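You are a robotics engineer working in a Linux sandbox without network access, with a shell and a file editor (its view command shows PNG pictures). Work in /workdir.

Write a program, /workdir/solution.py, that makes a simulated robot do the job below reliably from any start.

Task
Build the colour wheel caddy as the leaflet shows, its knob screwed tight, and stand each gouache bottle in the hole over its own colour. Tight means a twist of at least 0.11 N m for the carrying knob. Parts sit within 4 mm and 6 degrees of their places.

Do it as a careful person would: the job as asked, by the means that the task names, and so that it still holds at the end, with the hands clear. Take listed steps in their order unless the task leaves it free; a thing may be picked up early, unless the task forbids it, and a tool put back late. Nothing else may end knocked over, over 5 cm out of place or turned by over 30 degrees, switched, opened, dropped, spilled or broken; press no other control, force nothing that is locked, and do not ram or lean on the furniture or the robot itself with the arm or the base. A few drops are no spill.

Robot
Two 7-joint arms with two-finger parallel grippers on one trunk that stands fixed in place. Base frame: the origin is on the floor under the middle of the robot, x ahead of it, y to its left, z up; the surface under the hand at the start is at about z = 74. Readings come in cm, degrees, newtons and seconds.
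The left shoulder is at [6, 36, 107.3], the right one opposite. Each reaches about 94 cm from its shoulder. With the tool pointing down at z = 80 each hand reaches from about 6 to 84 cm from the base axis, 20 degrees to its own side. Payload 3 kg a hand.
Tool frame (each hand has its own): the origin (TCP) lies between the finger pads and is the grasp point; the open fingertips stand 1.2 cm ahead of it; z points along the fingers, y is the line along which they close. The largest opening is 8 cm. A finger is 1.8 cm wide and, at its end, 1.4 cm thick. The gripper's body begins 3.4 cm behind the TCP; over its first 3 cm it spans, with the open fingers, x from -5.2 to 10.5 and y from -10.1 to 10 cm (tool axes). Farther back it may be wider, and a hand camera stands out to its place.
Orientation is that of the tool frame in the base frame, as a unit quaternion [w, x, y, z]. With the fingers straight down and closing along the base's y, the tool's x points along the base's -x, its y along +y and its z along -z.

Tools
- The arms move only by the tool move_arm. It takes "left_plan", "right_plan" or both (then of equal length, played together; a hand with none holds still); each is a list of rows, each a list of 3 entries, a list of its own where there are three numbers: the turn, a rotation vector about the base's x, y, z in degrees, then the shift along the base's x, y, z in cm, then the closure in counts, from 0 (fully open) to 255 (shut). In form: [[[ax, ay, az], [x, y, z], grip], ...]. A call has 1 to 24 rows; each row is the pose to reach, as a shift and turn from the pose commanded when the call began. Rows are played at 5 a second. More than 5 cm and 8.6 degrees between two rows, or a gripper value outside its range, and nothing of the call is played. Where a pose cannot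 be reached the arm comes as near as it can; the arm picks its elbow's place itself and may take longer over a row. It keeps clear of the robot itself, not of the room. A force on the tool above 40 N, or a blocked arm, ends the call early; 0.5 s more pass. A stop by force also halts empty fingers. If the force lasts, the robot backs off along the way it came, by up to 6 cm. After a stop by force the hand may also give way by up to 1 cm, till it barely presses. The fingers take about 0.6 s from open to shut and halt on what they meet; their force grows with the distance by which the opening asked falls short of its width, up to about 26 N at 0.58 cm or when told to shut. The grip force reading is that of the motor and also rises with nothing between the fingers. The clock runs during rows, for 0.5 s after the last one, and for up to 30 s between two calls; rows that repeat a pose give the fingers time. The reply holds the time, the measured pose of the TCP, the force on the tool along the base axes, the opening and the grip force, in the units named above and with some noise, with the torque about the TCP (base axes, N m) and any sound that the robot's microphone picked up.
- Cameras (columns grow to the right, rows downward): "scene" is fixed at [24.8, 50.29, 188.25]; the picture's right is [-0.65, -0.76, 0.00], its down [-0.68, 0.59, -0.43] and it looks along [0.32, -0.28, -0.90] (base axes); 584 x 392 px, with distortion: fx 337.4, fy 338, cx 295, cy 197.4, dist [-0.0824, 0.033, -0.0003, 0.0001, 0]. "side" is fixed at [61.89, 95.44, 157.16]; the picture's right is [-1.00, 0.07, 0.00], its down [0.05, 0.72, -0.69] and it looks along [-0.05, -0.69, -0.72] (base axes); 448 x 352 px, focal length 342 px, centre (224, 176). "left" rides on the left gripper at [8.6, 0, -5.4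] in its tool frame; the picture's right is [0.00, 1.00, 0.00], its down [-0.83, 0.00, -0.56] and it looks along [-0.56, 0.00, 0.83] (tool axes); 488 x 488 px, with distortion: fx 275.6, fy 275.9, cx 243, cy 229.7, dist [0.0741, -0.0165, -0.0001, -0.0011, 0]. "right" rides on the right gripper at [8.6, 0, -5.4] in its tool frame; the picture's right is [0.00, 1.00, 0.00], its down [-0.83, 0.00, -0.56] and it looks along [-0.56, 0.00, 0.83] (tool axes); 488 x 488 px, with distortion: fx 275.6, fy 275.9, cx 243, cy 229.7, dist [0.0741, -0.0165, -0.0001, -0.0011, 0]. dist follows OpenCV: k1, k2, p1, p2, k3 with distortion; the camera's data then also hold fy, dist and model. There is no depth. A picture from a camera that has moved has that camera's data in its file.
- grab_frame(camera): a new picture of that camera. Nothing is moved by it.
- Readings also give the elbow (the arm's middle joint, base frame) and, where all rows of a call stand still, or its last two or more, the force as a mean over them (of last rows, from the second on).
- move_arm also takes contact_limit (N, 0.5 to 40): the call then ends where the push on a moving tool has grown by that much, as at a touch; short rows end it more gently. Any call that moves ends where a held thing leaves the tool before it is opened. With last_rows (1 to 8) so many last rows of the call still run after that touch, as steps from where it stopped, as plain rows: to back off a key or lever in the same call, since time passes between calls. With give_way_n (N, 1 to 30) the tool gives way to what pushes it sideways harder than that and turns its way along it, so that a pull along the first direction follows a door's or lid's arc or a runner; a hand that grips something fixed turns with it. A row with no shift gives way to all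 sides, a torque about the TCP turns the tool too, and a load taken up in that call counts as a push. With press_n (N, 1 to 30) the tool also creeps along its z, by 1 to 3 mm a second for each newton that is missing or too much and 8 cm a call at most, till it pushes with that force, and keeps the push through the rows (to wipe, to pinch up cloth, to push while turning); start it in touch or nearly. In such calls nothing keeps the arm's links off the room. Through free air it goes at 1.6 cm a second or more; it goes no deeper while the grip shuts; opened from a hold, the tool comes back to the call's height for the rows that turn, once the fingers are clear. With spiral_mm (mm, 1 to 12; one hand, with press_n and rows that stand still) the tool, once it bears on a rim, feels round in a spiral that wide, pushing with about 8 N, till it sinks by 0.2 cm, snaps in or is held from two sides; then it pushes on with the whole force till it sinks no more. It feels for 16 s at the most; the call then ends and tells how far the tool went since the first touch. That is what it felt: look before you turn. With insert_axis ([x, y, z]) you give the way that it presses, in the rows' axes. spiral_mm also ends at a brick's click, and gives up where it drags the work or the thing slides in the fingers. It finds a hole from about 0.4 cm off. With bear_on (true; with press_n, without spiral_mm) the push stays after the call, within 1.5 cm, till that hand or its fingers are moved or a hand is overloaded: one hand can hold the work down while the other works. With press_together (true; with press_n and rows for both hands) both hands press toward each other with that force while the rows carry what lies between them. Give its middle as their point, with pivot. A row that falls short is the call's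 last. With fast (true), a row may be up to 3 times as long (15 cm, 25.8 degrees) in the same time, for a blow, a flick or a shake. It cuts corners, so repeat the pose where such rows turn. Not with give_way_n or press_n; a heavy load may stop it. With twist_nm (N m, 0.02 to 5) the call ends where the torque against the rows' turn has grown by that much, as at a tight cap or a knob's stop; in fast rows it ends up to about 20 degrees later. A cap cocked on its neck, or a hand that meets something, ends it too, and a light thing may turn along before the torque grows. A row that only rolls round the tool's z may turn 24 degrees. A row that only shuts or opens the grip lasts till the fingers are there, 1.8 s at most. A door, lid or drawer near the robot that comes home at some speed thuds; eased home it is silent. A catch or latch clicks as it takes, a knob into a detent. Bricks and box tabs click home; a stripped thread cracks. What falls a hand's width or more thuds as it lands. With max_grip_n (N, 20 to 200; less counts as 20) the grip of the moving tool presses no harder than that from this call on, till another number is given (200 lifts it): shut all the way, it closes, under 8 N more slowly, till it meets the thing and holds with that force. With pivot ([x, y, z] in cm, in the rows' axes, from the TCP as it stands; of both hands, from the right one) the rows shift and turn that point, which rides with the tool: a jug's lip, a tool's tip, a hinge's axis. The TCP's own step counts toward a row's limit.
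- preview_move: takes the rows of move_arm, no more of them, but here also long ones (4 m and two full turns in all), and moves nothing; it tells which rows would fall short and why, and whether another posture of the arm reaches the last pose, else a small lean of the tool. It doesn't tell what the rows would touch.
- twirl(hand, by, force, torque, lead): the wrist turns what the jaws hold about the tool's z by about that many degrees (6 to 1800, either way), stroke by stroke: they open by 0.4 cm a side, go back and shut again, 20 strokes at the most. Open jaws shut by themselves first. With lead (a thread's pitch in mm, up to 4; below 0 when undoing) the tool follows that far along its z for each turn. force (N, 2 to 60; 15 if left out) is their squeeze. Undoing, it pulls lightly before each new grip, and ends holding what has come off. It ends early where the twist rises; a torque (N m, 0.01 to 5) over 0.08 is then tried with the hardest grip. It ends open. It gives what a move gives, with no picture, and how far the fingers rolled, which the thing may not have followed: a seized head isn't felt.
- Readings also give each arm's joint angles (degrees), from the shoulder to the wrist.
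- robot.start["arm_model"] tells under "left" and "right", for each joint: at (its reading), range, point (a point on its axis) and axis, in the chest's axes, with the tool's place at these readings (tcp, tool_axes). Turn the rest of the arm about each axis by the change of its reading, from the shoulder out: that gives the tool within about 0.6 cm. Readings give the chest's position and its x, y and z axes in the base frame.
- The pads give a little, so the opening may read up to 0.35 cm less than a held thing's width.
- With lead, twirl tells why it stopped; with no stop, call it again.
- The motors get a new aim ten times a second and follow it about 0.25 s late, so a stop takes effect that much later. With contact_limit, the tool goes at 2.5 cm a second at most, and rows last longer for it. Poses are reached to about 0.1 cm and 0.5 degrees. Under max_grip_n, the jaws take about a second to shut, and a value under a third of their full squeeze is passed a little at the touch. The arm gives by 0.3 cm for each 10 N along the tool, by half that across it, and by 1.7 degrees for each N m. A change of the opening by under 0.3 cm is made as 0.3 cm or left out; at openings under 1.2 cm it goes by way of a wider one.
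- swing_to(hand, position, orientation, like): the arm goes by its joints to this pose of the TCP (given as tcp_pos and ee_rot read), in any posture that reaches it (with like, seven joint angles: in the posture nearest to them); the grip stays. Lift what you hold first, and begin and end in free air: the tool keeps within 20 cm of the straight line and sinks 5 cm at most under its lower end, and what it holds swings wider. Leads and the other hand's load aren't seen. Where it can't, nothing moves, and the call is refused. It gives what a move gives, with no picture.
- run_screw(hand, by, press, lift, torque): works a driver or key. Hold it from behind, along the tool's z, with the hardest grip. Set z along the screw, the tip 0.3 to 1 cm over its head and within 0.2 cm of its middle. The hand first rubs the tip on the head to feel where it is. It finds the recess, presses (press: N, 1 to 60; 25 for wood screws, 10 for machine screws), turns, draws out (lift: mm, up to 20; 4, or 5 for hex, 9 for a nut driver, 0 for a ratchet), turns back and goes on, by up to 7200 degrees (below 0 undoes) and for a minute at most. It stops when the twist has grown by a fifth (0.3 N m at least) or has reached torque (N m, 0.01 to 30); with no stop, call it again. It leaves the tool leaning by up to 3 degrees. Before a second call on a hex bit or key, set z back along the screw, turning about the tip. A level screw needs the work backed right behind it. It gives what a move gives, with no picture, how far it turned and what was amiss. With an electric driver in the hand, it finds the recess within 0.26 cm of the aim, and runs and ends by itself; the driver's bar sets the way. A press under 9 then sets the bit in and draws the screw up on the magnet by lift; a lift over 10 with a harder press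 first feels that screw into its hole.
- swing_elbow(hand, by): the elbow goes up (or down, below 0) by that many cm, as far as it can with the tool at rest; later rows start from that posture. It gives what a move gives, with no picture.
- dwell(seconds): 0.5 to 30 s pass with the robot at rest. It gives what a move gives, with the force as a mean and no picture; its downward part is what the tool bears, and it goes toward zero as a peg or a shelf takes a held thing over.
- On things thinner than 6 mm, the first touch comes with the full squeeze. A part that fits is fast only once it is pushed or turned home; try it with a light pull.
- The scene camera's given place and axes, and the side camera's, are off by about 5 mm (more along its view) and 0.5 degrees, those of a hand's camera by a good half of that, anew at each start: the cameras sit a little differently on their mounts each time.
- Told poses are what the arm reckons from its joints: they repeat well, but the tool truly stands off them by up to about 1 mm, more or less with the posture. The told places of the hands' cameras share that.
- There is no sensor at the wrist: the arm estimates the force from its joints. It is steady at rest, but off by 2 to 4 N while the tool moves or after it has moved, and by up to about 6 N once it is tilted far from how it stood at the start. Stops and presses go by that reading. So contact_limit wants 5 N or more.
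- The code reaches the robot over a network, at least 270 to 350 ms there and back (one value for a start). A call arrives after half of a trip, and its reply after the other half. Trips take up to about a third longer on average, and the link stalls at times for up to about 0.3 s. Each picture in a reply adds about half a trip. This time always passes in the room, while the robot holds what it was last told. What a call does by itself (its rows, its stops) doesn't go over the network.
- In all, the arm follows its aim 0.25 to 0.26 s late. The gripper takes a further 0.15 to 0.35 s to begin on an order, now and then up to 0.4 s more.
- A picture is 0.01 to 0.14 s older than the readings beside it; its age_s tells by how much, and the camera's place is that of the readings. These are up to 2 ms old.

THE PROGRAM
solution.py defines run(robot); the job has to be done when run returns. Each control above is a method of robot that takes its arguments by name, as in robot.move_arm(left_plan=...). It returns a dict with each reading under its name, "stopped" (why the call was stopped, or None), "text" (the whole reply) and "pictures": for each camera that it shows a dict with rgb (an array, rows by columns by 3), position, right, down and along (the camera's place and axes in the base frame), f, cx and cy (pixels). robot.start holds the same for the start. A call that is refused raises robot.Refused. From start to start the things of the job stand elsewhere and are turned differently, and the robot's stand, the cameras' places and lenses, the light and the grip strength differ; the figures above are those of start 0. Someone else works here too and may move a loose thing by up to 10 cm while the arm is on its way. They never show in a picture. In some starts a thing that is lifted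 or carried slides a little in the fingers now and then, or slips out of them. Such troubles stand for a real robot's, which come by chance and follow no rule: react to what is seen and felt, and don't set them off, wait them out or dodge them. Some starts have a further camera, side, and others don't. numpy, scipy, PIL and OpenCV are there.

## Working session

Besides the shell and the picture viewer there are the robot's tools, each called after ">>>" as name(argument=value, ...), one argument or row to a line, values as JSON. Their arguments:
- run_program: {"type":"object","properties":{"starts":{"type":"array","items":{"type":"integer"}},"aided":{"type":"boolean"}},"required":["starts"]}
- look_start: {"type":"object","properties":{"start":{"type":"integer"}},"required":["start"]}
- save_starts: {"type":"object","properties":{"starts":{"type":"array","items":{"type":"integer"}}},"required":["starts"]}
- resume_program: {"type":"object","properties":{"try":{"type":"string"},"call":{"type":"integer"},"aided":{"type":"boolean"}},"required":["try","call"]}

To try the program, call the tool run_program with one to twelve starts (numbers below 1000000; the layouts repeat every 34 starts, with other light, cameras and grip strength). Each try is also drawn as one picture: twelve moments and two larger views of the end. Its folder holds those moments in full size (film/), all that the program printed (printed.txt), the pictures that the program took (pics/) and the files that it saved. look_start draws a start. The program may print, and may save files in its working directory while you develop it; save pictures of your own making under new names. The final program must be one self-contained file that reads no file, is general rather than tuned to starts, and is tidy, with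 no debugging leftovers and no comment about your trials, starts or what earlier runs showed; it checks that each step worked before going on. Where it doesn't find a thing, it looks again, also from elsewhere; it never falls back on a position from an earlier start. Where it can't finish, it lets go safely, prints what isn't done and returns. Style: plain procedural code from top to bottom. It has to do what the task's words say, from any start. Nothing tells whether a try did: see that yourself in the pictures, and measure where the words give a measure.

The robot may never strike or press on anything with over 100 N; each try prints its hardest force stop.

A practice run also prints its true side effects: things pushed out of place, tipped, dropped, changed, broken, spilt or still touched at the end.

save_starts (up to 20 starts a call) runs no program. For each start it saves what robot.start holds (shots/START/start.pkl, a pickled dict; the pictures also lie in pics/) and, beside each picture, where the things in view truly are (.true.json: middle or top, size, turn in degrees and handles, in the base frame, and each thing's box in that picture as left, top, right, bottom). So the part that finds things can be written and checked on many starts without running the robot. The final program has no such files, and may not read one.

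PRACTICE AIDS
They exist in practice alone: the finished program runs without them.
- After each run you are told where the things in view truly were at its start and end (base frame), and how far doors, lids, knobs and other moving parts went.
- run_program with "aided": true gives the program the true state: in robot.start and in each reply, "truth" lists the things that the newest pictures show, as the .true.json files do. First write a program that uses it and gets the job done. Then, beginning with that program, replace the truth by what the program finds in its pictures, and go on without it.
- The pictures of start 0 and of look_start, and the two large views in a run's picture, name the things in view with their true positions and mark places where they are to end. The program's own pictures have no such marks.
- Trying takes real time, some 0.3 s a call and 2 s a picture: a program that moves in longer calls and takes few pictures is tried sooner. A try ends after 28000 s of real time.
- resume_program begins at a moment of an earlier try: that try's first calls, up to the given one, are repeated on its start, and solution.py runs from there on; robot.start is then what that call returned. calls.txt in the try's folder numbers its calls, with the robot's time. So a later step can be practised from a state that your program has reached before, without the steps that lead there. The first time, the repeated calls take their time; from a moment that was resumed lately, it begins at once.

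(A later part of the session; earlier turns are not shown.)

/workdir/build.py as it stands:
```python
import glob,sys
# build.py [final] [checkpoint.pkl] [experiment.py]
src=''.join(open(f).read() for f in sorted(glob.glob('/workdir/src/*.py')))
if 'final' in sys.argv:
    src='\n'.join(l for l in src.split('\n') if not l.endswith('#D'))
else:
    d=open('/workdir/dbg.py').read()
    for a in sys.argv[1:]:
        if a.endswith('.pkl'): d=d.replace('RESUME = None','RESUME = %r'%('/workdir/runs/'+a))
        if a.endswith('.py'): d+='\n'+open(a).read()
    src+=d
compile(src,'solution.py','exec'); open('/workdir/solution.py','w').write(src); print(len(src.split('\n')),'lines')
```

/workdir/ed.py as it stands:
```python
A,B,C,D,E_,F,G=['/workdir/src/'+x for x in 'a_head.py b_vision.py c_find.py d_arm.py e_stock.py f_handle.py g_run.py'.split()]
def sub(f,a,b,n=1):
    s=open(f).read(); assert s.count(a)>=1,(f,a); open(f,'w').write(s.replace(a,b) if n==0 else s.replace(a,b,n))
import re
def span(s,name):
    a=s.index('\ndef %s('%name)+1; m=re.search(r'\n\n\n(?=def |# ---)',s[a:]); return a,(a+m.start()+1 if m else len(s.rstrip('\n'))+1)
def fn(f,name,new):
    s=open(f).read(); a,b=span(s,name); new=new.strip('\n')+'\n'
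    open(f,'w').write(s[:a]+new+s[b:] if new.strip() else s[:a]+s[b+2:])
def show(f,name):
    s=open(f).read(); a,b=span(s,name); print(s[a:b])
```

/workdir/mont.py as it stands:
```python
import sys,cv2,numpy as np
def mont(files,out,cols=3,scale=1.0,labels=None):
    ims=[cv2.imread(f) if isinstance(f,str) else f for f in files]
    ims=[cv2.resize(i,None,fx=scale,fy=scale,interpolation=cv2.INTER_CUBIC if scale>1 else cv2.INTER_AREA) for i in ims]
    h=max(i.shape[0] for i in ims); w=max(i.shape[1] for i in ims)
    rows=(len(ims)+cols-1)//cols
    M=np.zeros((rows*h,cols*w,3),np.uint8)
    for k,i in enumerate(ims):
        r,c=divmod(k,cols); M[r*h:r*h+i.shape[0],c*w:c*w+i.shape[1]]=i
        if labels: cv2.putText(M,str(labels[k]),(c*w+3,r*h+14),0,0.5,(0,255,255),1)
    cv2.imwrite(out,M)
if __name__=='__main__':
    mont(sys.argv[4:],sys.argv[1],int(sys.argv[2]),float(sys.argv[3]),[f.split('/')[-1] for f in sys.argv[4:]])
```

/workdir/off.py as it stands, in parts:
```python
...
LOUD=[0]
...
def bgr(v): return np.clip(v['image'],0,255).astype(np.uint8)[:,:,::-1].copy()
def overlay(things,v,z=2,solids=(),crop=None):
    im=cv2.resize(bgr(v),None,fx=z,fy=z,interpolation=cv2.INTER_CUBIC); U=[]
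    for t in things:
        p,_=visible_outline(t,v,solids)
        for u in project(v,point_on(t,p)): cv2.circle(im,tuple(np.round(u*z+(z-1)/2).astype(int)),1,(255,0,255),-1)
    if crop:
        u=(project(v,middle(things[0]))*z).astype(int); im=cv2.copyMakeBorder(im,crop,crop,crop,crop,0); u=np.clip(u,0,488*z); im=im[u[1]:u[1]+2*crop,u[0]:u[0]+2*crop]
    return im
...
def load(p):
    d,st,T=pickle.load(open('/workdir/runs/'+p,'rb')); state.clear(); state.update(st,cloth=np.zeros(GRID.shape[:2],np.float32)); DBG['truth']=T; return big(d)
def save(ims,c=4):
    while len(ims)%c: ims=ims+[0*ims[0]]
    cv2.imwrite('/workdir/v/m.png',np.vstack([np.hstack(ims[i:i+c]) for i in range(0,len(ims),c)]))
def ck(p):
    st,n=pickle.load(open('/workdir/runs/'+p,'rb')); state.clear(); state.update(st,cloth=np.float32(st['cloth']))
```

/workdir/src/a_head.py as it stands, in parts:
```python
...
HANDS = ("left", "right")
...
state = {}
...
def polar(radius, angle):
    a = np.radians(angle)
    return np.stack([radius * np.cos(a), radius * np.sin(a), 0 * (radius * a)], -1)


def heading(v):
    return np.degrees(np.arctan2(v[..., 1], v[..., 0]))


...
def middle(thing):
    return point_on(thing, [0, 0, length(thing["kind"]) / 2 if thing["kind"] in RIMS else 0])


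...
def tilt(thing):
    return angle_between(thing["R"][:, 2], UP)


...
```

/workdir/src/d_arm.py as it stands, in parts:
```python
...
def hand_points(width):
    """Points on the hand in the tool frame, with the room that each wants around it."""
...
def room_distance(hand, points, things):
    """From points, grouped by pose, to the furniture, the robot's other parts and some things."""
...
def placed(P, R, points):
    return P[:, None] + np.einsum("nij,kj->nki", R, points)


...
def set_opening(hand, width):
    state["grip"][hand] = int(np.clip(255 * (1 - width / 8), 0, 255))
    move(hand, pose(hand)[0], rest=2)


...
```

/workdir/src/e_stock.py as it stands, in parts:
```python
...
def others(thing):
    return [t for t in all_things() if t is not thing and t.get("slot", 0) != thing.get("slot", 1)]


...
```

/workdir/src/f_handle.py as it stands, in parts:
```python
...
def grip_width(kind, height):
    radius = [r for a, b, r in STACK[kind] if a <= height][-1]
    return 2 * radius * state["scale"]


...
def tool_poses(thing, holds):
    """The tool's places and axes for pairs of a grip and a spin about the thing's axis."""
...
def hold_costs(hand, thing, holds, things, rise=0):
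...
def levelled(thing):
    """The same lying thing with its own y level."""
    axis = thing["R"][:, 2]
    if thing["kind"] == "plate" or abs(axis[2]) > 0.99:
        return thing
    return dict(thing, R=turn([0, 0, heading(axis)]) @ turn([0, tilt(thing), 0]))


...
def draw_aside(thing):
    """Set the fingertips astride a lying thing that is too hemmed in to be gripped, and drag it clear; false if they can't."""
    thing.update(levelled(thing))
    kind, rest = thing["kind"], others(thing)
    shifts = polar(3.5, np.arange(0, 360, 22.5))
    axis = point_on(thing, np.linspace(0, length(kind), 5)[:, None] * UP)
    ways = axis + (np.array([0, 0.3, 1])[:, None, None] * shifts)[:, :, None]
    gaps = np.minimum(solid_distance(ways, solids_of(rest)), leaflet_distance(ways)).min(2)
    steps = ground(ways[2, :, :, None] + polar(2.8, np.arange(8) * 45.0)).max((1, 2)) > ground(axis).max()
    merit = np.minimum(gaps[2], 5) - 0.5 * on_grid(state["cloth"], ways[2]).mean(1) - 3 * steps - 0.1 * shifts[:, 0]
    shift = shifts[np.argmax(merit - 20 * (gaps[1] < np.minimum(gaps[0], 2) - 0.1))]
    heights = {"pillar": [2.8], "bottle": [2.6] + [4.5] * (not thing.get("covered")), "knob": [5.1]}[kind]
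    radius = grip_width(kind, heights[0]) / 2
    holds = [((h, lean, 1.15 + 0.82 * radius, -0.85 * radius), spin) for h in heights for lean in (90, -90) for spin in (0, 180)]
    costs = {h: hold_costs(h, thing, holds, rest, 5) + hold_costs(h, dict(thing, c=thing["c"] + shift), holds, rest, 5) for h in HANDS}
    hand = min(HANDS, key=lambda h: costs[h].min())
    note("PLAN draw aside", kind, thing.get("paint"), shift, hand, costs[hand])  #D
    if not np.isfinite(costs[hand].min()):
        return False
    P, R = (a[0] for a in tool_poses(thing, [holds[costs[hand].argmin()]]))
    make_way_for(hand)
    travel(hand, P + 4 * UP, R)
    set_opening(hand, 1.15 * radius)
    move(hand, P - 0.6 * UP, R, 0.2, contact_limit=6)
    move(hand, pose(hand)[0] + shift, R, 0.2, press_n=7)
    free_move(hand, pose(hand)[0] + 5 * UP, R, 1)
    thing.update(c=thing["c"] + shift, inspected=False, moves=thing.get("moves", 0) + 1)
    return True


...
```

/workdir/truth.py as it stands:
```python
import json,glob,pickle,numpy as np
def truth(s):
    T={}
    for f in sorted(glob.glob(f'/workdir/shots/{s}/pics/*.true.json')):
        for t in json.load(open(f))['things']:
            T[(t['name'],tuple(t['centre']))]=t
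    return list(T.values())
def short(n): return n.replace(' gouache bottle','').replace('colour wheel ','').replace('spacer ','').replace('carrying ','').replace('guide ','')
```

```bash
cd /workdir && cat src/e_stock.py; cat dbg.py; ls runs/023_start28/*.pkl
```

```text
# ---------------------------------------------------------------- what is where

def kind_of(slot):
    return "bottle" if slot in HUE else slot.split()[0]


def seat(slot):
    """The place of a part in the caddy."""
    if slot in HUE:
        local = polar(BOTTLE_RING, 45 * list(HUE).index(slot)) - POCKET_DEPTH * UP
    elif slot in PILLARS:
        local = polar(PIN_RING, 45 + 90 * PILLARS.index(slot)) - PEG * UP
    else:
        local = (PILLAR_BODY + PLATE_THICK + BOSS * (slot == "knob")) * UP
    return make(kind_of(slot), point_on(state["base"], local), state["base"]["R"], slot=slot)


def caddy():
    return [state["base"]] + [seat(slot) for slot in state["built"]] if state["base"] else []


def others(thing):
    return [t for t in all_things() if t is not thing and t.get("slot", 0) != thing.get("slot", 1)]


def loose(kind):
    return [t for t in state["loose"] if t["kind"] == kind]


def lacking(kind):
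    return sum(kind_of(slot) == kind for slot in SLOTS if slot not in state["built"]) - len(loose(kind))


def forget(thing):
    state["loose"] = [t for t in state["loose"] if t is not thing]


def is_there(thing, views, rest):
    """Whether the views bear out a fitted thing."""
    if thing["kind"] == "bottle" and tilt(thing) > 30:
        paint = max(mean_likeness(side_colours(thing, views, rest, *band), thing["paint"]) for band in ((0.3, 0.9), (4.6, 6.8)))
        return thing["score"] > 0.33 and paint > 0.4
    return thing["score"] > (0.36 if thing["kind"] == "pillar" else 0.42)


def in_sight(thing, views):
    ends = point_on(thing, [[0, 0, 0.3], [0, 0, length(thing["kind"]) / 2], [0, 0, length(thing["kind"])]])
    solids = solids_of(others(thing))
    return [v for v in views if sees(v, ends, solids).sum() > 1 and norm(camera(v)[0] - ends[1]) < 48]


def laid_flat(thing):
    """A pillar or bottle that seems to lie on the ground, put exactly there."""
    centre, radius = middle(thing), state["scale"] * max(r for _, _, r in STACK[thing["kind"]])
    if thing["kind"] == "knob" or abs(tilt(thing) - 90) > 3 or abs(centre[2] - ground(centre) - radius) > 0.25:
        return thing
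    R = turn_onto(thing["R"][:, 2], flat(thing["R"][:, 2]))
    return dict(thing, c=flat(centre) + (ground(centre) + radius) * UP + R @ (thing["c"] - centre), R=R @ thing["R"])


def follow(thing, views, slack=0.6):
    """Bring a loose thing's pose up to date; false if it is no longer there."""
    rest = others(thing)
    again = refine(thing, views, rest, slack)
    again = polish(again, views, rest) if len(views) > 2 else again
    if not is_there(again, views, rest) and tilt(thing) > 30:
        across = unit(np.cross(thing["R"][:, 2], UP))
        seeds = [dict(thing, c=thing["c"] + k * across) for k in (-2.4, -1.2, 1.2, 2.4)]
        again = max((refine(seed, views, rest, 0.9) for seed in seeds), key=lambda t: t["score"])
    note("follow", thing["kind"], thing.get("paint"), middle(again), "moved", middle(again) - middle(thing), "tilt %.1f score %.2f" % (tilt(again), again["score"]), truth_error(again))  #D
    if is_there(again, views, rest):
        thing.update(laid_flat(again))
    return is_there(again, views, rest)


def name_bottles():
    """Give each loose bottle one of the paints that are still to be placed."""
    bottles, paints = loose("bottle"), [p for p in HUE if p not in state["built"]]
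    misfit = np.array([[wrap(b["hue"] - HUE[p]) ** 2 for p in paints] for b in bottles]).reshape(len(bottles), len(paints))
    named = {i: paints[k] for i, k in zip(*linear_sum_assignment(misfit)) if misfit[i, k] < 26 ** 2}
    for i, bottle in enumerate(bottles):
        bottle["paint"] = named.get(i)
        if i not in named:
            forget(bottle)


def add_bottles(bottles, views):
    for bottle in bottles:
        state["loose"].append(dict(bottle, hue=bottle_hue(bottle, views, all_things())))
    name_bottles()


def caddy_floor():
    """The top of what is built, as a floor that a dropped part may lie on."""
    top = seat("plate") if "plate" in state["built"] else state["base"]
    return np.where(norm(flat(GRID - top["c"])) < BASE_APOTHEM, top["c"][2], np.inf)


def find_lacking(views, floor):
    if lacking("plate"):
        state["loose"] += find_plate(views, all_things(), floor)
    if lacking("bottle"):
        add_bottles(find_standing_bottles(views, all_things(), floor), views)
    for paint in HUE:
        known = [b["paint"] for b in loose("bottle")] + state["built"]
        alike = ("red", "orange") if paint in ("red", "orange") else (paint,)
        if any(p not in known for p in alike):
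            add_bottles(find_lying_bottle(views, all_things(), floor, paint), views)
    if lacking("knob"):
        state["loose"] += find_knob(views, all_things(), floor)
    if lacking("pillar"):
        found = [p for p in find_pillars(views, all_things(), floor) if all(norm(middle(p) - place) > 1 for place in state["no pillar"])]
        note("pillar scores", [(middle(p)[:2].round(), round(tilt(p)), round(p["score"], 2)) for p in found[:7]])  #D
        state["loose"] += [p for p in found[:lacking("pillar")] if is_there(p, views, all_things())]


def take_stock(views, dropped=False):
    """Check the known loose things against the views, and search the views for those that lack."""
    for thing in list(state["loose"]):
        if len(in_sight(thing, views)) > 1 and not follow(thing, views):
            forget(thing)
    if dropped and views:
        find_in_seats(views)
    for floor in ([caddy_floor()] * dropped + [desk_floor()]) * bool(views):
        find_lacking(views, floor)
    for thing in state["loose"]:  #D
        note("stock", thing["kind"], thing.get("paint"), "%.0f" % thing.get("hue", 0), middle(thing), "tilt %.0f score %.2f" % (tilt(thing), thing["score"]), truth_error(thing))  #D


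def sweep(hand, places, yaw, pitch):
    """Pictures from those of some places over the desk that the hand can get to."""
    R = tool_axes(yaw, pitch)
    P = np.array([[x, y, state["desk"] + 29] for x, y in places], float)
    views, fine = [], np.isfinite(pose_costs(hand, P, np.tile(R, (len(P), 1, 1)), 8, all_things()))
    make_way_for(hand)
    widen(hand)
    for place in P[fine]:
        travel(hand, place, R)
        views.append(look(hand))
    return views


def survey(turned=0):
    """Pictures of the whole desk, taken along the board; each round looks from other places."""
    board, views = state["board"], []
    shift = (0, 7, -6)[turned % 3]
    for hand in HANDS:
        columns = [c for c in np.arange(-52, 53, 17) + shift if (point_on(board, [0, c, 0])[1] > 2) == (hand == "left")]
        rows = [(v + shift / 2, u) for k, u in enumerate(columns) for v in (-27, -9, 8)[::1 - 2 * (k % 2)]]
        places = [(board["c"] + board["R"] @ [v, u, 0])[:2] for v, u in rows]
        if places:
            views += sweep(hand, places, (0, -25, 25)[turned % 3] * SIDE[hand], 5)
    return views


def set_up():
    """Find the base and the furniture, calibrate both hand cameras and take stock of the parts."""
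    views = sweep("left", [(46, 42), (66, 42), (66, 18), (48, 10)], 0, 10)
    views += sweep("right", [(48, -10), (66, -6), (66, -30), (46, -30)], 0, 10)
    base = find_base(views)
    if not base:
        views += sweep("right", [(58, -18), (56, 4)], 25, 0) + sweep("left", [(56, 30), (58, 6)], -25, 0)
        base = find_base(views)
    if not base:
        raise RuntimeError("the base was not found")
    for hand in HANDS:
        state["base"] = base
        own = [v for v in views if v["hand"] == hand] + look_at(base["c"], 5, [hand], 26)
        base = calibrate(hand, own, base, hand == HANDS[0])
        note("calibrated", hand, base["c"], "score %.2f" % base["score"], state["eye"][hand], state["scale"], truth_error(base))  #D
        if base["score"] < 0.7:
            raise RuntimeError("the base could not be measured")
    state["base"], state["desk"] = base, base["c"][2] - BASE_THICK * state["scale"] - BOARD_THICK
    find_furniture(views)
    views += survey()
    find_furniture(views)
    take_stock(views)
    find_cloth(views, all_things())
    dump("survey", views)  #D
    while state["surveys"] < 2 and any(lacking(kind_of(slot)) for slot in SLOTS):
        state["surveys"] += 1
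        views += survey(state["surveys"])
        take_stock(views)


def search():
    """Look all over the desk, from new places each time, for a thing that has gone missing."""
    state["surveys"] += 1
    take_stock(survey(state["surveys"]), dropped=True)


def measure_caddy(views, carried=()):
    """Bring the poses of the base and of the plate on it up to date; false if they are not where they were."""
    base, reaches = state["base"], (12, 8, 5, 3, 2, 2)
    if "plate" in state["built"]:
        plate = seat("plate")
        found = fit(plate, views, [0.5, 0.5, 0.15], [0, 0, 4], reaches, solids_of(others(plate) + list(carried)))
        note("plate", found["c"] - plate["c"], "%.2f" % wrap(heading(found["R"][:, 0]) - heading(plate["R"][:, 0])), "score %.2f" % found["score"], found["seen"])  #D
        if found["score"] < 0.55:
            return False
        seed = dict(base, c=base["c"] + found["c"] - plate["c"], R=found["R"])
        base = fit(seed, views, [0.1, 0.1, 0.03], [0, 0, 1], (4, 3, 2), solids_of(all_things()[1:] + list(carried)))
        base, state["plate"] = base if base["score"] > 0.6 else dict(seed, score=1), found
    else:
        base = fit(base, views, [0.5, 0.5, 0.15], [0, 0, 4], reaches, solids_of(all_things()[1:] + list(carried)))
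    note("base", base["c"] - state["base"]["c"], "%.2f" % wrap(heading(base["R"][:, 0]) - heading(state["base"]["R"][:, 0])), "score %.2f" % base["score"], base["seen"], truth_error(base))  #D
    if base["score"] > 0.6:
        state["base"] = base
    return base["score"] > 0.6


def fit_at_seat(slot, views):
    part = seat(slot)
    seeds = [dict(part, c=part["c"] + rise * UP) for rise in (0, 0.8, 1.6)]
    found = best_fit(seeds, views, [0.2, 0.2, 0.4], [3, 3, 3 * (slot == "plate")], (7, 5, 3, 2, 2), solids_of(others(part)))
    note("seated?", slot, middle(found) - middle(part), "tilt %.1f score %.2f" % (tilt(found), found["score"]), found["seen"], truth_error(found))  #D
    return make(part["kind"], found["c"], found["R"], score=found["score"], seen=found["seen"])


def sits(thing, slot):
    off = middle(thing) - middle(seat(slot))
    return norm(flat(off)) < 0.36 and abs(off[2]) < (1.2 if slot == "knob" else 0.36) and tilt(thing) < 5


def check_seat(slot, views):
    """Whether the views show a part at its place; if not, it counts as loose again."""
    found = fit_at_seat(slot, views)
    if found["seen"] < 30 or found["score"] > 0.4 and sits(found, slot):
        return True
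    note("NOT SEATED", slot)  #D
    dump("unseated", views)  #D
    state["built"].remove(slot)
    if found["score"] > 0.5:
        state["loose"].append(dict(found, hue=HUE.get(slot)))
        name_bottles()
    return False


def find_in_seats(views):
    """Look for a dropped part in the caddy's open seats; one that fell home counts as built."""
    slots = next((step for step in STEPS[:3] if not set(step) <= set(state["built"])), HUE)
    for slot in [s for s in slots if s not in state["built"]]:
        found = fit_at_seat(slot, views)
        if not lacking(kind_of(slot)) or found["score"] < 0.55 or found["seen"] < 60:
            continue
        if slot in HUE:
            found["hue"] = bottle_hue(found, views, all_things())
        state["loose"].append(found)
        name_bottles()
        if slot != "knob" and found.get("paint", slot) == slot and sits(found, slot):
            forget(found)
            state["built"].append(slot)


def check_caddy():
    """Look the caddy over: find it again if it was moved, and check the parts that show."""
    views = look_at(state["base"]["c"] + 3 * UP, 3, height=29)
    if not measure_caddy(views):
        views += look_at(state["base"]["c"], 4, height=36)
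        state["base"] = find_base(views) or state["base"]
        if not measure_caddy(views) and "plate" in state["built"]:
            check_seat("plate", views)
        if not measure_caddy(views):
            raise RuntimeError("the caddy was not found again")
    fixed = PILLARS * ("plate" in state["built"]) + ("plate", "knob") * state["tight"]
    for slot in [s for s in state["built"] if s not in fixed]:
        check_seat(slot, views)
    return views


# ---- development aids
import pickle, time, os
np.set_printoptions(precision=2, suppress=True, linewidth=200)
DBG = dict(n=0, log=None, truth=[], dumps=0, t0=time.time())
RESUME = None


def note(*a, brief=0, count=0, loud=0):
    if DBG["log"] is None:
        DBG["log"] = open("log.txt", "w", buffering=1)
    r = state.get("reading", {})
    if brief or count:
        DBG["n"] += 1
    if brief:
        h = a[1].get("hand") or DBG.get("hand", "left")
        a = (*a, *[x for h in HANDS if norm(np.array(r[h + "_tcp_pos"]) - park_place(h)) > 2 for x in (h[0], r[h + "_tcp_pos"], "F", r.get(h + "_mean force", r[h + "_wrist_force"]), "w", r[h + "_gripper_width"])], "STOP " + str(r["stopped"]) if r["stopped"] else "",
             {k: v for k, v in r.items() if not k.startswith(("left_", "right_", "chest", "left joints", "right joints", "stopped")) and k not in ("t", "text", "truth", "pictures", "stopped")} or "")
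    line = "%4d t%6.1f r%4.0f " % (DBG["n"], r.get("t", 0), time.time() - DBG["t0"]) + " ".join(str(x) for x in a).replace("np.float64", "").replace("np.int64", "").replace("array", "")
    DBG["log"].write(line + "\n")
    if loud > 1:
        print(line)


def truth_error(t):
    c = [x for x in DBG["truth"] if t["kind"] in x["name"]]
    if not c:
        return ""
    m = middle(t) + state["scale"] * {"plate": 0.5, "base": 2.6}.get(t["kind"], 0) * t["R"][:, 2]
    x = min(c, key=lambda x: norm(m - x["centre"]))
    return "TRUE[%s e%s tilt %.1f/%s]" % (x["name"].split()[0], m - x["centre"], tilt(t), x["tilt"])


def small(v):
    if isinstance(v, dict) and "image" in v:
        return dict({k: x for k, x in v.items() if k not in ("mask", "masked")}, image=np.round(v["image"]).astype(np.uint8))
    return type(v)(small(x) for x in v) if isinstance(v, (list, tuple)) else v


def dump(tag, data):
    DBG["dumps"] += 1
    pickle.dump((small(data), {k: v for k, v in state.items() if k not in ("robot", "cloth")}, DBG["truth"]), open("d_%s_%04d.pkl" % (tag, DBG["n"]), "wb"))


def checkpoint(tag):
    note("CHECKPOINT", tag)
    pickle.dump(({k: (np.float16(v) if k == "cloth" else v) for k, v in state.items() if k != "robot"}, DBG["n"]), open("c_%04d.pkl" % DBG["n"], "wb"))
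    DBG.setdefault("tags", []).append(tag)
    return DBG["tags"][-10:] == [tag] * 10


def resume(robot):
    grab = robot.grab_frame
    DBG["truth"] = robot.start.get("truth", [])

    def spy(**k):
        r = grab(**k)
        new = DBG["new"] = r.get("truth", [])
        DBG["truth"] = new + [x for x in DBG["truth"] if not any(x["name"] == y["name"] and ("pillar" not in x["name"] or norm(np.array(x["centre"]) - y["centre"]) < 6) for y in new)]
        return r
    robot.grab_frame = spy
    if RESUME:
        st, DBG["n"] = pickle.load(open(RESUME, "rb"))
        state.update(st, cloth=np.float32(st["cloth"]))
    return RESUME


def from_dump(robot, path):
    resume(robot)
    data, st, DBG["truth"] = pickle.load(open("/workdir/runs/" + path, "rb"))
    state.update(st, robot=robot, cloth=np.zeros(GRID.shape[:2], np.float32))
    if "left_tcp_pos" in robot.start:
        state["reading"] = robot.start
    return data


def tr(kind, near):
    x = min([x for x in DBG["new"] if kind in x["name"]] + [dict(centre=[0, 0, 0], tilt=99)], key=lambda x: norm(np.array(x["centre"]) - near))
    return x["centre"], x["tilt"]


def brief(*kinds):
    return " ".join("%s%s/%s/%s" % (x["name"].split()[-1][:3], x["centre"], x["tilt"], x.get("turn", x.get("yaw"))) for k in kinds for x in DBG["new"] if k in x["name"])


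def report():
    print("built", len(state["built"]), "calls", DBG["n"], "real %.0f" % (time.time() - DBG["t0"]))
runs/023_start28/c_0084.pkl
runs/023_start28/c_0114.pkl
runs/023_start28/c_0144.pkl
runs/023_start28/c_0174.pkl
runs/023_start28/c_0205.pkl
runs/023_start28/c_0212.pkl
runs/023_start28/c_0226.pkl
runs/023_start28/c_0241.pkl
runs/023_start28/c_0254.pkl
runs/023_start28/c_0257.pkl
runs/023_start28/c_0273.pkl
runs/023_start28/c_0302.pkl
runs/023_start28/c_0336.pkl
runs/023_start28/c_0366.pkl
runs/023_start28/c_0419.pkl
runs/023_start28/c_0450.pkl
runs/023_start28/c_0481.pkl
runs/023_start28/c_0512.pkl
runs/023_start28/c_0526.pkl
runs/023_start28/c_0542.pkl
runs/023_start28/c_0549.pkl
runs/023_start28/c_0565.pkl
runs/023_start28/c_0572.pkl
runs/023_start28/c_0588.pkl
runs/023_start28/d_hold_0288.pkl
runs/023_start28/d_hold_0435.pkl
runs/023_start28/d_hold_0462.pkl
runs/023_start28/d_hold_0497.pkl
runs/023_start28/d_inspect_0309.pkl
runs/023_start28/d_inspect_0519.pkl
runs/023_start28/d_recover_0241.pkl
runs/023_start28/d_recover_0273.pkl
runs/023_start28/d_recover_0542.pkl
runs/023_start28/d_recover_0565.pkl
runs/023_start28/d_recover_0588.pkl
runs/023_start28/d_survey_0084.pkl
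```

```bash
cd /workdir && cat > t16.py <<'E'
from off import *
LOUD[0]=1
ck('023_start28/c_0526.pkl')
for t in state['loose']: print(t['kind'],t.get('paint'),middle(t),'tilt %.0f head %.0f'%(tilt(t),heading(t['R'][:,2])),t.get('covered'),t.get('inspected'))
print(state['built'],state['base']['c'],state['desk'],state['desk ends'],state['board']['c'],state['leaflet']['c'])
E
python3 t16.py; python3 - <<'E'
import sys; sys.path.insert(0,'/workdir')
from off import *
views,thing=load('023_start28/d_inspect_0519.pkl')
save([bgr(v) for v in views],3)
E
```

```text
bottle teal [ 61.32 -18.58  79.38] tilt 0 head 0 None None
bottle purple [ 81.11 -34.38  79.33] tilt 0 head 0 None None
bottle blue [82.46 -9.99 79.3 ] tilt 0 head 0 None None
bottle green [ 61.81 -50.25  75.33] tilt 90 head -95 True True
bottle pink [ 64.93 -50.32  76.27] tilt 83 head -96 None None
['pillar 2', 'pillar 1', 'pillar 3', 'pillar 4', 'plate', 'knob', 'orange', 'red', 'yellow'] [65.93 -5.13 76.53] 73.77157764893934 [np.float64(-65.25), np.float64(61.25)] [67.39 -5.05 74.37] [87.15 -6.75 73.77]
```

View /workdir/v/m.png

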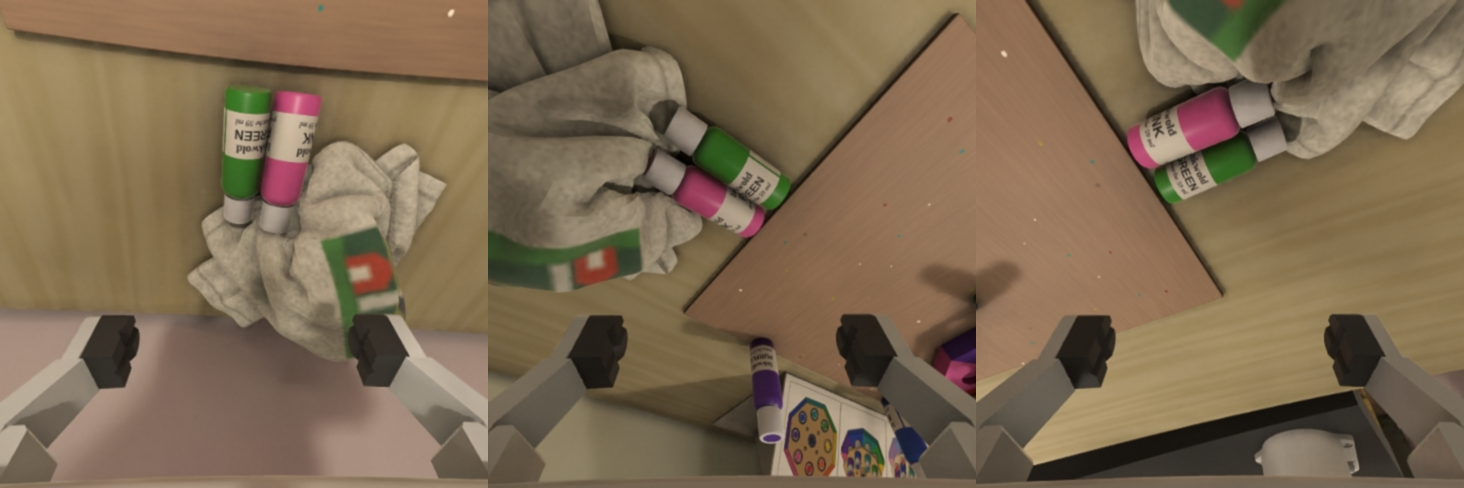

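```bash
cd /workdir && cat >> t16.py <<'E'
thing=[t for t in state['loose'] if t.get('paint')=='green'][0]
thing.update(levelled(thing)); rest=others(thing)
radius=grip_width('bottle',2.6)/2
holds = [((h, lean, 1.15 + 0.82 * radius, -0.85 * radius), spin) for h in [2.6] for lean in (90, -90) for spin in (0, 180)]
P,R=tool_poses(thing,holds); print(P); print(R[:,:,2])
pts,room=hand_points(2*radius-0.85*radius)
W=placed(P,R,pts); cl=room_distance('right',W,rest)-room; print(cl.min(1),[pts[k] for k in cl.argmin(1)])
E
python3 t16.py | tail -12
```

```text
bottle green [ 61.81 -50.25  75.33] tilt 90 head -95 True True
bottle pink [ 64.93 -50.32  76.27] tilt 83 head -96 None None
['pillar 2', 'pillar 1', 'pillar 3', 'pillar 4', 'plate', 'knob', 'orange', 'red', 'yellow'] [65.93 -5.13 76.53] 73.77157764893934 [np.float64(-65.25), np.float64(61.25)] [67.39 -5.05 74.37] [87.15 -6.75 73.77]
[[ 62.   -47.88  72.9 ]
 [ 62.   -47.88  77.76]
 [ 62.   -47.88  77.76]
 [ 62.   -47.88  72.9 ]]
[[-0. -0.  1.]
 [ 0.  0. -1.]
 [ 0.  0. -1.]
 [-0. -0.  1.]]
[-31.32  -0.64  -0.64 -31.32] [array([  4.7,   0. , -30. ]), array([ 0.9 , -2.3 ,  1.08]), array([-0.9 ,  2.3 ,  1.08]), array([ -3.32,   3.32, -30.  ])]
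```

```bash
cd /workdir && python3 - <<'E'
from ed import *
sub(F,'''    holds = [((h, lean, 1.15 + 0.82 * radius, -0.85 * radius), spin) for h in heights for lean in (90, -90) for spin in (0, 180)]
    costs = {h: hold_costs(h, thing, holds, rest, 5) + hold_costs(h, dict(thing, c=thing["c"] + shift), holds, rest, 5) for h in HANDS}
''','''    holds = [((h, lean, 1.15 + radius * np.sqrt(1 - apart ** 2), 2 * radius * (apart - 1)), spin)
             for apart in (0.57, 0.4, 0.2) for h in heights for lean in (90, -90) for spin in range(0, 360, 10)]
    costs = {h: sum(hold_costs(h, t, holds, rest, 5) for t in (thing, dict(thing, c=thing["c"] + shift))) - [3 * grip[3] for grip, _ in holds] for h in HANDS}
''')
sub(F,'''    P, R = (a[0] for a in tool_poses(thing, [holds[costs[hand].argmin()]]))
''','''    hold = holds[costs[hand].argmin()]
    P, R = (a[0] for a in tool_poses(thing, [hold]))
''')
sub(F,'set_opening(hand, 1.15 * radius)','set_opening(hand, 2 * radius + hold[0][3])')
sub(F,'shift, hand, costs[hand])  #D','shift, hand, costs[hand].min(), holds[costs[hand].argmin()])  #D')
sub(F,'shifts = polar(3.5, np','shifts = polar(4, np')
E
cat > t16.py <<'E'
from off import *
LOUD[0]=1
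ck('023_start28/c_0526.pkl')
thing=[t for t in state['loose'] if t.get('paint')=='green'][0]
def make_way_for(h): raise SystemExit
import off; off.make_way_for=make_way_for
draw_aside(thing)
E
python3 t16.py; python3 build.py 023_start28/c_0526.pkl
```

```text
PLAN draw aside bottle green [-3.7  -1.53  0.  ] right 10.274946692388859 ((2.6, -90, np.float64(2.433439134292617), np.float64(-1.3433515315683182)), 20)
2063 lines
```

>>> resume_program(
  try="023_start28",
  call=526,
  aided=true,
)

```text
start 28: the program ran to its end; ended at 1046 s after 42 calls; force stops 0; side effects: none; picture: runs/024_start28/film.png
truly, at the start (base frame, cm): colour wheel base middle [65.4, -4.9, 79.1], turned -95.0 degrees; spacer pillar middle [49.7, 37.0, 76.6], turned -99.0 degrees; spacer pillar middle [61.5, 36.6, 76.6], turned -32.0 degrees; spacer pillar middle [48.2, 18.6, 76.6], turned -155.0 degrees; spacer pillar middle [44.9, -17.2, 76.6], turned -29.0 degrees; guide plate middle [76.6, 25.0, 75.5], turned -6.0 degrees; red gouache bottle middle [64.9, -37.4, 79.3], turned 26.0 degrees; orange gouache bottle middle [69.4, -24.2, 79.3], turned -165.0 degrees; yellow gouache bottle middle [72.5, -35.2, 79.3], turned 62.0 degrees; green gouache bottle middle [61.7, -50.3, 75.4], turned -5.0 degrees; teal gouache bottle middle [61.2, -18.5, 79.3], turned 30.0 degrees; blue gouache bottle middle [82.2, -10.1, 79.3], turned 148.0 degrees; purple gouache bottle middle [80.9, -34.4, 79.3], turned -128.0 degrees; pink gouache bottle middle [64.9, -50.6, 76.1], turned 178.0 degrees; carrying knob middle [50.9, -28.9, 76.0], turned -79.0 degrees; painted t-shirt middle [68.1, -59.2, 76.7], its own corners (two of the hem, then the upper outer ends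) [[68.5, -51.2, 73.9], [68.5, -58.7, 73.9], [58.0, -63.2, 73.9], [76.4, -54.3, 73.9]], the middle of its top edge [65.3, -67.3, 74.3], 20% lying open
truly, at the end (base frame, cm): colour wheel base middle [65.9, -5.1, 79.1], turned -93.0 degrees; spacer pillar middle [63.7, -2.6, 78.5], turned 53.0 degrees; spacer pillar middle [68.1, -7.6, 78.5], turned -105.0 degrees; spacer pillar middle [63.4, -7.3, 78.5], turned 117.0 degrees; spacer pillar middle [68.4, -2.9, 78.5], turned -87.0 degrees; guide plate middle [65.9, -5.1, 81.5], turned -3.0 degrees; red gouache bottle middle [72.6, -5.5, 80.6], turned 158.0 degrees; orange gouache bottle middle [70.8, -0.7, 80.6], turned -123.0 degrees; yellow gouache bottle middle [66.3, 1.6, 80.6], turned 149.0 degrees; green gouache bottle middle [60.0, -52.2, 75.4], turned 167.0 degrees; teal gouache bottle middle [61.3, -18.6, 79.3], turned 30.0 degrees; blue gouache bottle middle [82.3, -10.1, 79.3], turned 148.0 degrees; purple gouache bottle middle [81.0, -34.4, 79.3], turned -128.0 degrees; pink gouache bottle middle [65.7, -41.8, 76.0], turned 168.0 degrees; carrying knob middle [65.9, -5.1, 85.8], turned -33.0 degrees
built 9 calls 568 real 1260
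```

```bash
cd /workdir && cut -c1-220 runs/024_start28/log.txt | grep -v "look \|travel\|swing_to" | head -70
```

```text
 526 t 940.7 r1031 CHECKPOINT ['yellow']
 527 t 947.0 r1056 move_arm {} r [61.95, -47.85, 79.07] F [-0.99, 0.87, -0.64] w 7.96  
 528 t 948.5 r1057 move_arm {} r [61.91, -47.83, 88.42] F [0.3, 0.3, -2.5] w 7.96  
 534 t 958.7 r1067 follow bottle pink [ 65.05 -50.2   76.  ] moved [ 0.12  0.12 -0.27] tilt 82.9 score 0.44 TRUE[pink e[ 0.25 -0.3   0.6 ] tilt 82.9/90]
 534 t 958.7 r1068 PLAN draw aside bottle green [-3.7  -1.53  0.  ] right 9.316595602363535 ((2.6, -90, (2.433439134292617), (-1.3433515315683182)), 20)
 536 t 968.4 r1074 move_arm {} r [61.15, -47.81, 81.67] F [-0.8, 1.4, -1.4] w 7.96  
 537 t 970.5 r1075 move_arm {} r [61.14, -47.8, 81.64] F [-0.27, 1.3, -1.35] w 1.8  
 538 t 975.8 r1093 move_arm {'contact_limit': 6} r [61.19, -47.79, 77.99] F [0.0, 1.2, -1.8] w 1.8 STOP stopped in row 22 (right hand): the force on the tool changed by as much as was asked; the commanded pose now lies o
 539 t 980.6 r1161 move_arm {'press_n': 7} r [57.87, -49.34, 77.05] F [-0.5, 0.9, 0.9] w 1.8  
 540 t 982.6 r1180 move_arm {} r [57.86, -49.34, 81.95] F [-0.3, 0.0, -2.4] w 1.8  
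 540 t 982.6 r1180 CHECKPOINT ['yellow']
 541 t 985.2 r1182 move_arm {} r [57.86, -49.34, 81.94] F [0.16, -0.15, -2.1] w 7.99  
 542 t 986.7 r1183 move_arm {} r [57.88, -49.29, 90.15] F [0.3, 0.8, -1.5] w 7.99  
 548 t 997.2 r1193 follow bottle green [ 60.11 -52.18  75.33] moved [ 2.   -0.4  -0.01] tilt 90.2 score 0.68 TRUE[green e[ 0.11  0.02 -0.07] tilt 90.2/90]
 548 t 997.2 r1197 PLAN bottle pink [ 65.05 -50.2   76.  ] tilt 83 right ((1.3, -90, 0.5, 2.0), (0)) cost 12.0 None [39.06  0.   75.33] 90.0
 550 t1011.4 r1205 move_arm {} r [65.42, -46.55, 86.17] F [1.5, 0.8, -1.2] w 7.99  
 551 t1011.4 r1206 follow bottle pink [ 64.18 -49.63  75.6 ] moved [-0.87  0.57 -0.4 ] tilt 90.7 score 0.73 TRUE[pink e[0.08 0.07 0.2 ] tilt 90.7/90]
 551 t1011.4 r1206 follow bottle green [ 60.08 -52.1   75.48] moved [-0.03  0.08  0.15] tilt 91.5 score 0.78 TRUE[green e[0.08 0.1  0.08] tilt 91.5/90]
 552 t1013.9 r1208 move_arm {} r [64.95, -46.05, 80.0] F [0.9, 0.1, -1.1] w 5.17  
 553 t1013.9 r1209 follow bottle pink [ 64.2  -49.59  75.56] moved [ 0.02  0.04 -0.03] tilt 91.6 score 0.75 TRUE[pink e[0.1  0.11 0.16] tilt 91.6/90]
 554 t1018.3 r1211 move_arm {'contact_limit': 9} r [64.96, -46.08, 75.93] F [1.4, 1.1, -1.4] w 5.17  
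 555 t1018.3 r1212 at grip [0.01 0.02 0.19] 0.70 TRUE[pink e[0.1  0.13 0.12] tilt 91.0/90] tcp err [ 0.01 -0.07  0.1 ]
 556 t1021.2 r1217 move_arm {} r [64.97, -46.08, 75.9] F [1.38, 0.67, -1.27] w 2.99  
 558 t1023.2 r1231 move_arm {} r [64.9, -46.06, 77.09] F [-0.4, 0.3, -2.8] w 2.99  
 559 t1025.9 r1237 move_arm {} r [66.72, -38.23, 78.12] F [0.2, -0.1, -2.3] w 2.99  
 560 t1027.2 r1238 move_arm {} r [66.69, -38.22, 80.09] F [0.1, 1.6, -2.5] w 2.99  
 561 t1028.4 r1240 move_arm {} r [66.65, -38.25, 84.11] F [1.1, 1.0, -2.0] w 2.99  
 562 t1028.4 r1242 hold bottle SLID 6.67 [1.48 0.04 2.4 ] turn [-0.04 44.42 -0.1 ] score 0.94/0.54 w 0.00 TRUE[pink e[ 0.01  0.19 -0.08] tilt 90.0/90]
 562 t1028.4 r1242 MISHAP no way to set the bottle down as it is held at call 562
 562 t1028.4 r1242 CHECKPOINT ['yellow']
 562 t1028.4 r1242 MISHAP there is no place to put the bottle down at call 562
 562 t1028.4 r1242 CHECKPOINT ['yellow']
 562 t1028.4 r1243 MISHAP there is no place to put the bottle down at call 562
 562 t1028.4 r1243 CHECKPOINT ['yellow']
 562 t1028.4 r1243 MISHAP there is no place to put the bottle down at call 562
 562 t1028.4 r1243 CHECKPOINT ['yellow']
 562 t1028.4 r1243 MISHAP there is no place to put the bottle down at call 562
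 562 t1028.4 r1243 CHECKPOINT ['yellow']
 562 t1028.4 r1243 MISHAP there is no place to put the bottle down at call 562
 562 t1028.4 r1243 CHECKPOINT ['yellow']
 562 t1028.4 r1243 MISHAP there is no place to put the bottle down at call 562
 563 t1036.3 r1252 move_arm {'contact_limit': 6} r [66.72, -38.26, 76.48] F [-1.0, 0.7, -1.0] w 2.99 STOP stopped in row 20 (right hand): the force on the tool changed by as much as was asked; the commanded pose now lies
 564 t1038.0 r1255 move_arm {} r [66.72, -38.26, 76.48] F [-0.75, 0.83, -0.91] w 3.98  
 565 t1039.5 r1256 move_arm {} r [66.7, -38.26, 78.97] F [0.9, 0.2, -0.7] w 3.98  
 566 t1040.8 r1257 move_arm {} r [66.62, -38.25, 83.39] F [0.4, 0.5, -1.5] w 3.98  
 567 t1042.0 r1258 move_arm {} r [66.65, -38.25, 88.5] F [0.0, 0.6, -2.5] w 3.98  
```

```bash
cd /workdir && python3 - <<'E'
import sys; sys.path.insert(0,'/workdir')
from off import *
view,held,before,found=load('024_start28/d_hold_0562.pkl')
v=dict(view,P=np.zeros(3),R=np.eye(3))
print(before['seen'],found['seen'])
save([overlay([t],v,1) for t in (held,before,found)],3)
E
cp v/m.png v/m1.png; ls runs/024_start28/pics | tail -12; python3 - <<'E'
import sys; sys.path.insert(0,'/workdir')
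from ed import *
for n in ('make_view','open_part','sees','faces','outline','find_edges','visible_outline','fit'): show(B,n)
show(C,'best_fit')
E
```

```text
39 56
603_right.json
603_right.png
607_right.json
607_right.png
609_right.json
609_right.png
611_right.json
611_right.png
613_right.json
613_right.png
618_right.json
618_right.png
def make_view(picture, hand, width):
    axes = np.array([picture["right"], picture["down"], picture["along"]], float)
    R = Rotation.from_matrix(axes.T @ CAMERA_AXES).as_matrix()
    image = cv2.GaussianBlur(picture["rgb"].astype(np.float32), (0, 0), 0.7)
    return dict(hand=hand, width=width, R=R, P=np.array(picture["position"]) - R @ CAMERA_AT, image=image,
                f=np.array([picture["f"], picture.get("fy", picture["f"])]),
                centre=np.array([picture["cx"], picture["cy"]]), dist=np.array(picture.get("dist", np.zeros(5))))

def open_part(view):
    """The part of a picture that the hand itself does not cover."""
    known = state["calibrated"][view["hand"]]
    if view.get("masked") != known:
        mask = np.zeros(view["image"].shape[:2], np.float32)
        mask[3:445, 3:-3] = 1
        grow, gap = (0.15 if known else 0.7), view["width"] / 2
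        for side in (-1, 1):
            corners = [(x * (wide + grow), side * y, z) for z, wide, thick in ((1.1 + grow, 0.9, 1.4), (-3.7, 1.1, 2.7))
                       for x in (-1, 1) for y in (gap - grow, gap + thick + grow)]
            hull = cv2.convexHull(project(view, view["P"] + np.array(corners) @ view["R"].T).astype(np.int32))
            cv2.fillConvexPoly(mask, hull, 0)
        view["mask"], view["masked"] = mask, known
    return view["mask"]

def sees(view, points, solids=()):
    shown = sample(open_part(view), project(view, points)) > 0.99
    return shown & ~hidden(points, camera(view)[0], solids, -0.08)

def faces(kind, points, eye):
    """Which points on a thing it does not hide itself from an eye, all in its own frame."""
    return ~hidden(points, eye, [(a * UP, UP, b - a, r, ()) for a, b, r in STACK[kind]], 0.02)

def outline(kind, eye):
    """Points and tangents of the edges that show from an eye, both in the thing's own frame."""
    if kind == "base":
        parts = octagon(BASE_APOTHEM, 0) + [circle([0, 0, 0], 4.365, 32)]
        parts += [line(polar(4.6, a), polar(11.2, a), 8) for a in np.arange(8) * 45 + 22.5]
        parts += [circle(c, 1.641, 12) for c in polar(BOTTLE_RING, np.arange(8) * 45)]
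        parts += [circle(c, 0.404, 10) for c in polar(PIN_RING, np.arange(4) * 90 + 45)]
    elif kind == "plate":
        parts = octagon(PLATE_APOTHEM, 0) + [circle([0, 0, BOSS], 1.59, 20), circle([0, 0, BOSS], 0.433, 10)]
        parts += [circle(c, PLATE_HOLE, 16) for c in polar(BOTTLE_RING, np.arange(8) * 45)]
        parts += [circle(c, 0.46, 10) for c in polar(PIN_RING, np.arange(4) * 90 + 45)]
    elif kind == "board":
        corners = np.array([[1, 1, 0], [-1, 1, 0], [-1, -1, 0], [1, -1, 0], [1, 1, 0]]) * [*BOARD_HALF, 0]
        parts = [line(a, b, int(norm(b - a))) for a, b in zip(corners, corners[1:])]
    elif kind == "leaflet":
        corners = np.array([[0, 1, 1], [0, 1, 0], [0, -1, 0], [0, -1, 1]]) * [0, LEAFLET_HALF, LEAFLET_TALL]
        parts = [line(a, b, 40) for a, b in zip(corners / state["scale"], corners[1:] / state["scale"])]
    else:
        parts = [circle([0, 0, z], r, int(8 + 10 * r)) for z, r in RIMS[kind]]
        away = norm(flat(eye))
        for a, b, r in STACK[kind]:
            if away > r:
                spread = np.degrees(np.arccos(r / away))
                for side in polar(r, heading(eye) + np.array([-spread, spread])):
                    parts.append(line(side + (a + 0.15) * UP, side + (b - 0.15) * UP, int(1 + 2.5 * (b - a))))
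    points, tangents = (np.concatenate(p) for p in zip(*parts))
    keep = faces(kind, points, eye)
    return points[keep], tangents[keep]

def find_edges(view, points, tangents, reach, eye=None):
    """For each outline point the nearest clear edge across it: its pixel, the normal and a weight."""
    uv = project(view, points, eye)
    along = unit(project(view, points + 0.01 * tangents, eye) - uv)
    across = along[:, ::-1] * [-1, 1]
    steps = np.arange(-reach - 1.5, reach + 1.51, 0.5)
    grid = uv[:, None] + steps[:, None] * across[:, None]
    strip = sum(sample(view["image"], grid + k * along[:, None], cv2.INTER_CUBIC) for k in (-1.2, 0, 1.2)) / 3
    slope, steps = norm(strip[:, 2:] - strip[:, :-2]), steps[2:-2]
    mid = slope[:, 1:-1]
    peaks = mid * (mid >= slope[:, 2:]) * (mid > slope[:, :-2])
    best = (np.sqrt(peaks) * np.exp(-0.5 * (steps / (0.7 * reach)) ** 2)).argmax(1)
    rows = np.arange(len(points))
    a, b, c = slope[rows, best], slope[rows, best + 1], slope[rows, best + 2]
    offset = steps[best] + np.clip(0.25 * (a - c) / (a - 2 * b + c - 1e-9), -0.5, 0.5)
    weight = np.clip((peaks[rows, best] - 2) / 8, 0, 1)
    return uv + offset[:, None] * across, across, weight, offset

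def visible_outline(thing, view, solids):
    eye = (camera(view)[0] - thing["c"]) @ thing["R"] / state["scale"]
    points, tangents = outline(thing["kind"], eye)
    keep = sees(view, point_on(thing, points), solids)
    return points[keep], tangents[keep]

def fit(thing, views, shift, twist, reaches, solids=(), scale=0, mount=0):
    """Pull a thing's outline onto the edges in the views.

    shift and twist tell how far it may be off along and about the base's axes; scale and mount
    do so for the common scale and the camera's mount. The result's "score" is the share of its
    outline that lies on edges.
    """
    hand = views[0]["hand"]
    spread = np.r_[np.ones(3) * shift, np.ones(3) * twist, scale, np.ones(6) * mount]
    free = np.flatnonzero(spread)
    pivot = (middle(thing) - thing["c"]) @ thing["R"] / state["scale"]
    start, scale0, eye0 = middle(thing), state["scale"], state["eye"][hand]
    x = np.zeros(13)

    def posed(x):
        R, s = turn(x[3:6]) @ thing["R"], scale0 + x[6]
        return start + x[:3] - s * R @ pivot, R, s, (eye0 + x[7:] if np.any(mount) else None)

    def misses(x, found):
        c, R, s, eye = posed(x)
        return np.concatenate([((project(v, c + s * p @ R.T, eye) - uv) * n).sum(1) for v, p, uv, n, _ in found])

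    result = dict(thing, score=0.0, seen=0)
    for reach in reaches:
        found = []
        for view in views:
            points, tangents = visible_outline(result, view, solids)
            if len(points) > 3:
                uv, normal, weight, _ = find_edges(view, point_on(result, points), tangents @ result["R"].T, reach)
                found.append((view, points, uv, normal, weight))
        if not found:
            return dict(result, score=0.0, seen=0)
        strength = np.concatenate([f[4] for f in found])
        miss = misses(x, found)
        J = np.stack([(misses(x + 1e-3 * np.eye(13)[i], found) - miss) * 1e3 for i in free], 1)
        prior, step = np.diag(4 / spread[free] ** 2), np.zeros(len(free))
        for _ in range(6):
            w = strength / (1 + ((miss + J @ step) / (reach / 3)) ** 2) ** 2
            step = -np.linalg.solve(J.T @ (J * w[:, None]) + prior, J.T @ (w * miss) + prior @ x[free])
        x[free] += step
        c, R, state["scale"], eye = posed(x)
        if eye is not None:
            state["eye"][hand] = eye
        result = dict(thing, c=c, R=R, seen=len(miss), score=np.mean(strength * np.exp(-(miss + J @ step) ** 2)))
    return result

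def best_fit(seeds, views, *how, **more):
    return max((fit(seed, views, *how, **more) for seed in seeds), key=lambda t: t["score"])
```

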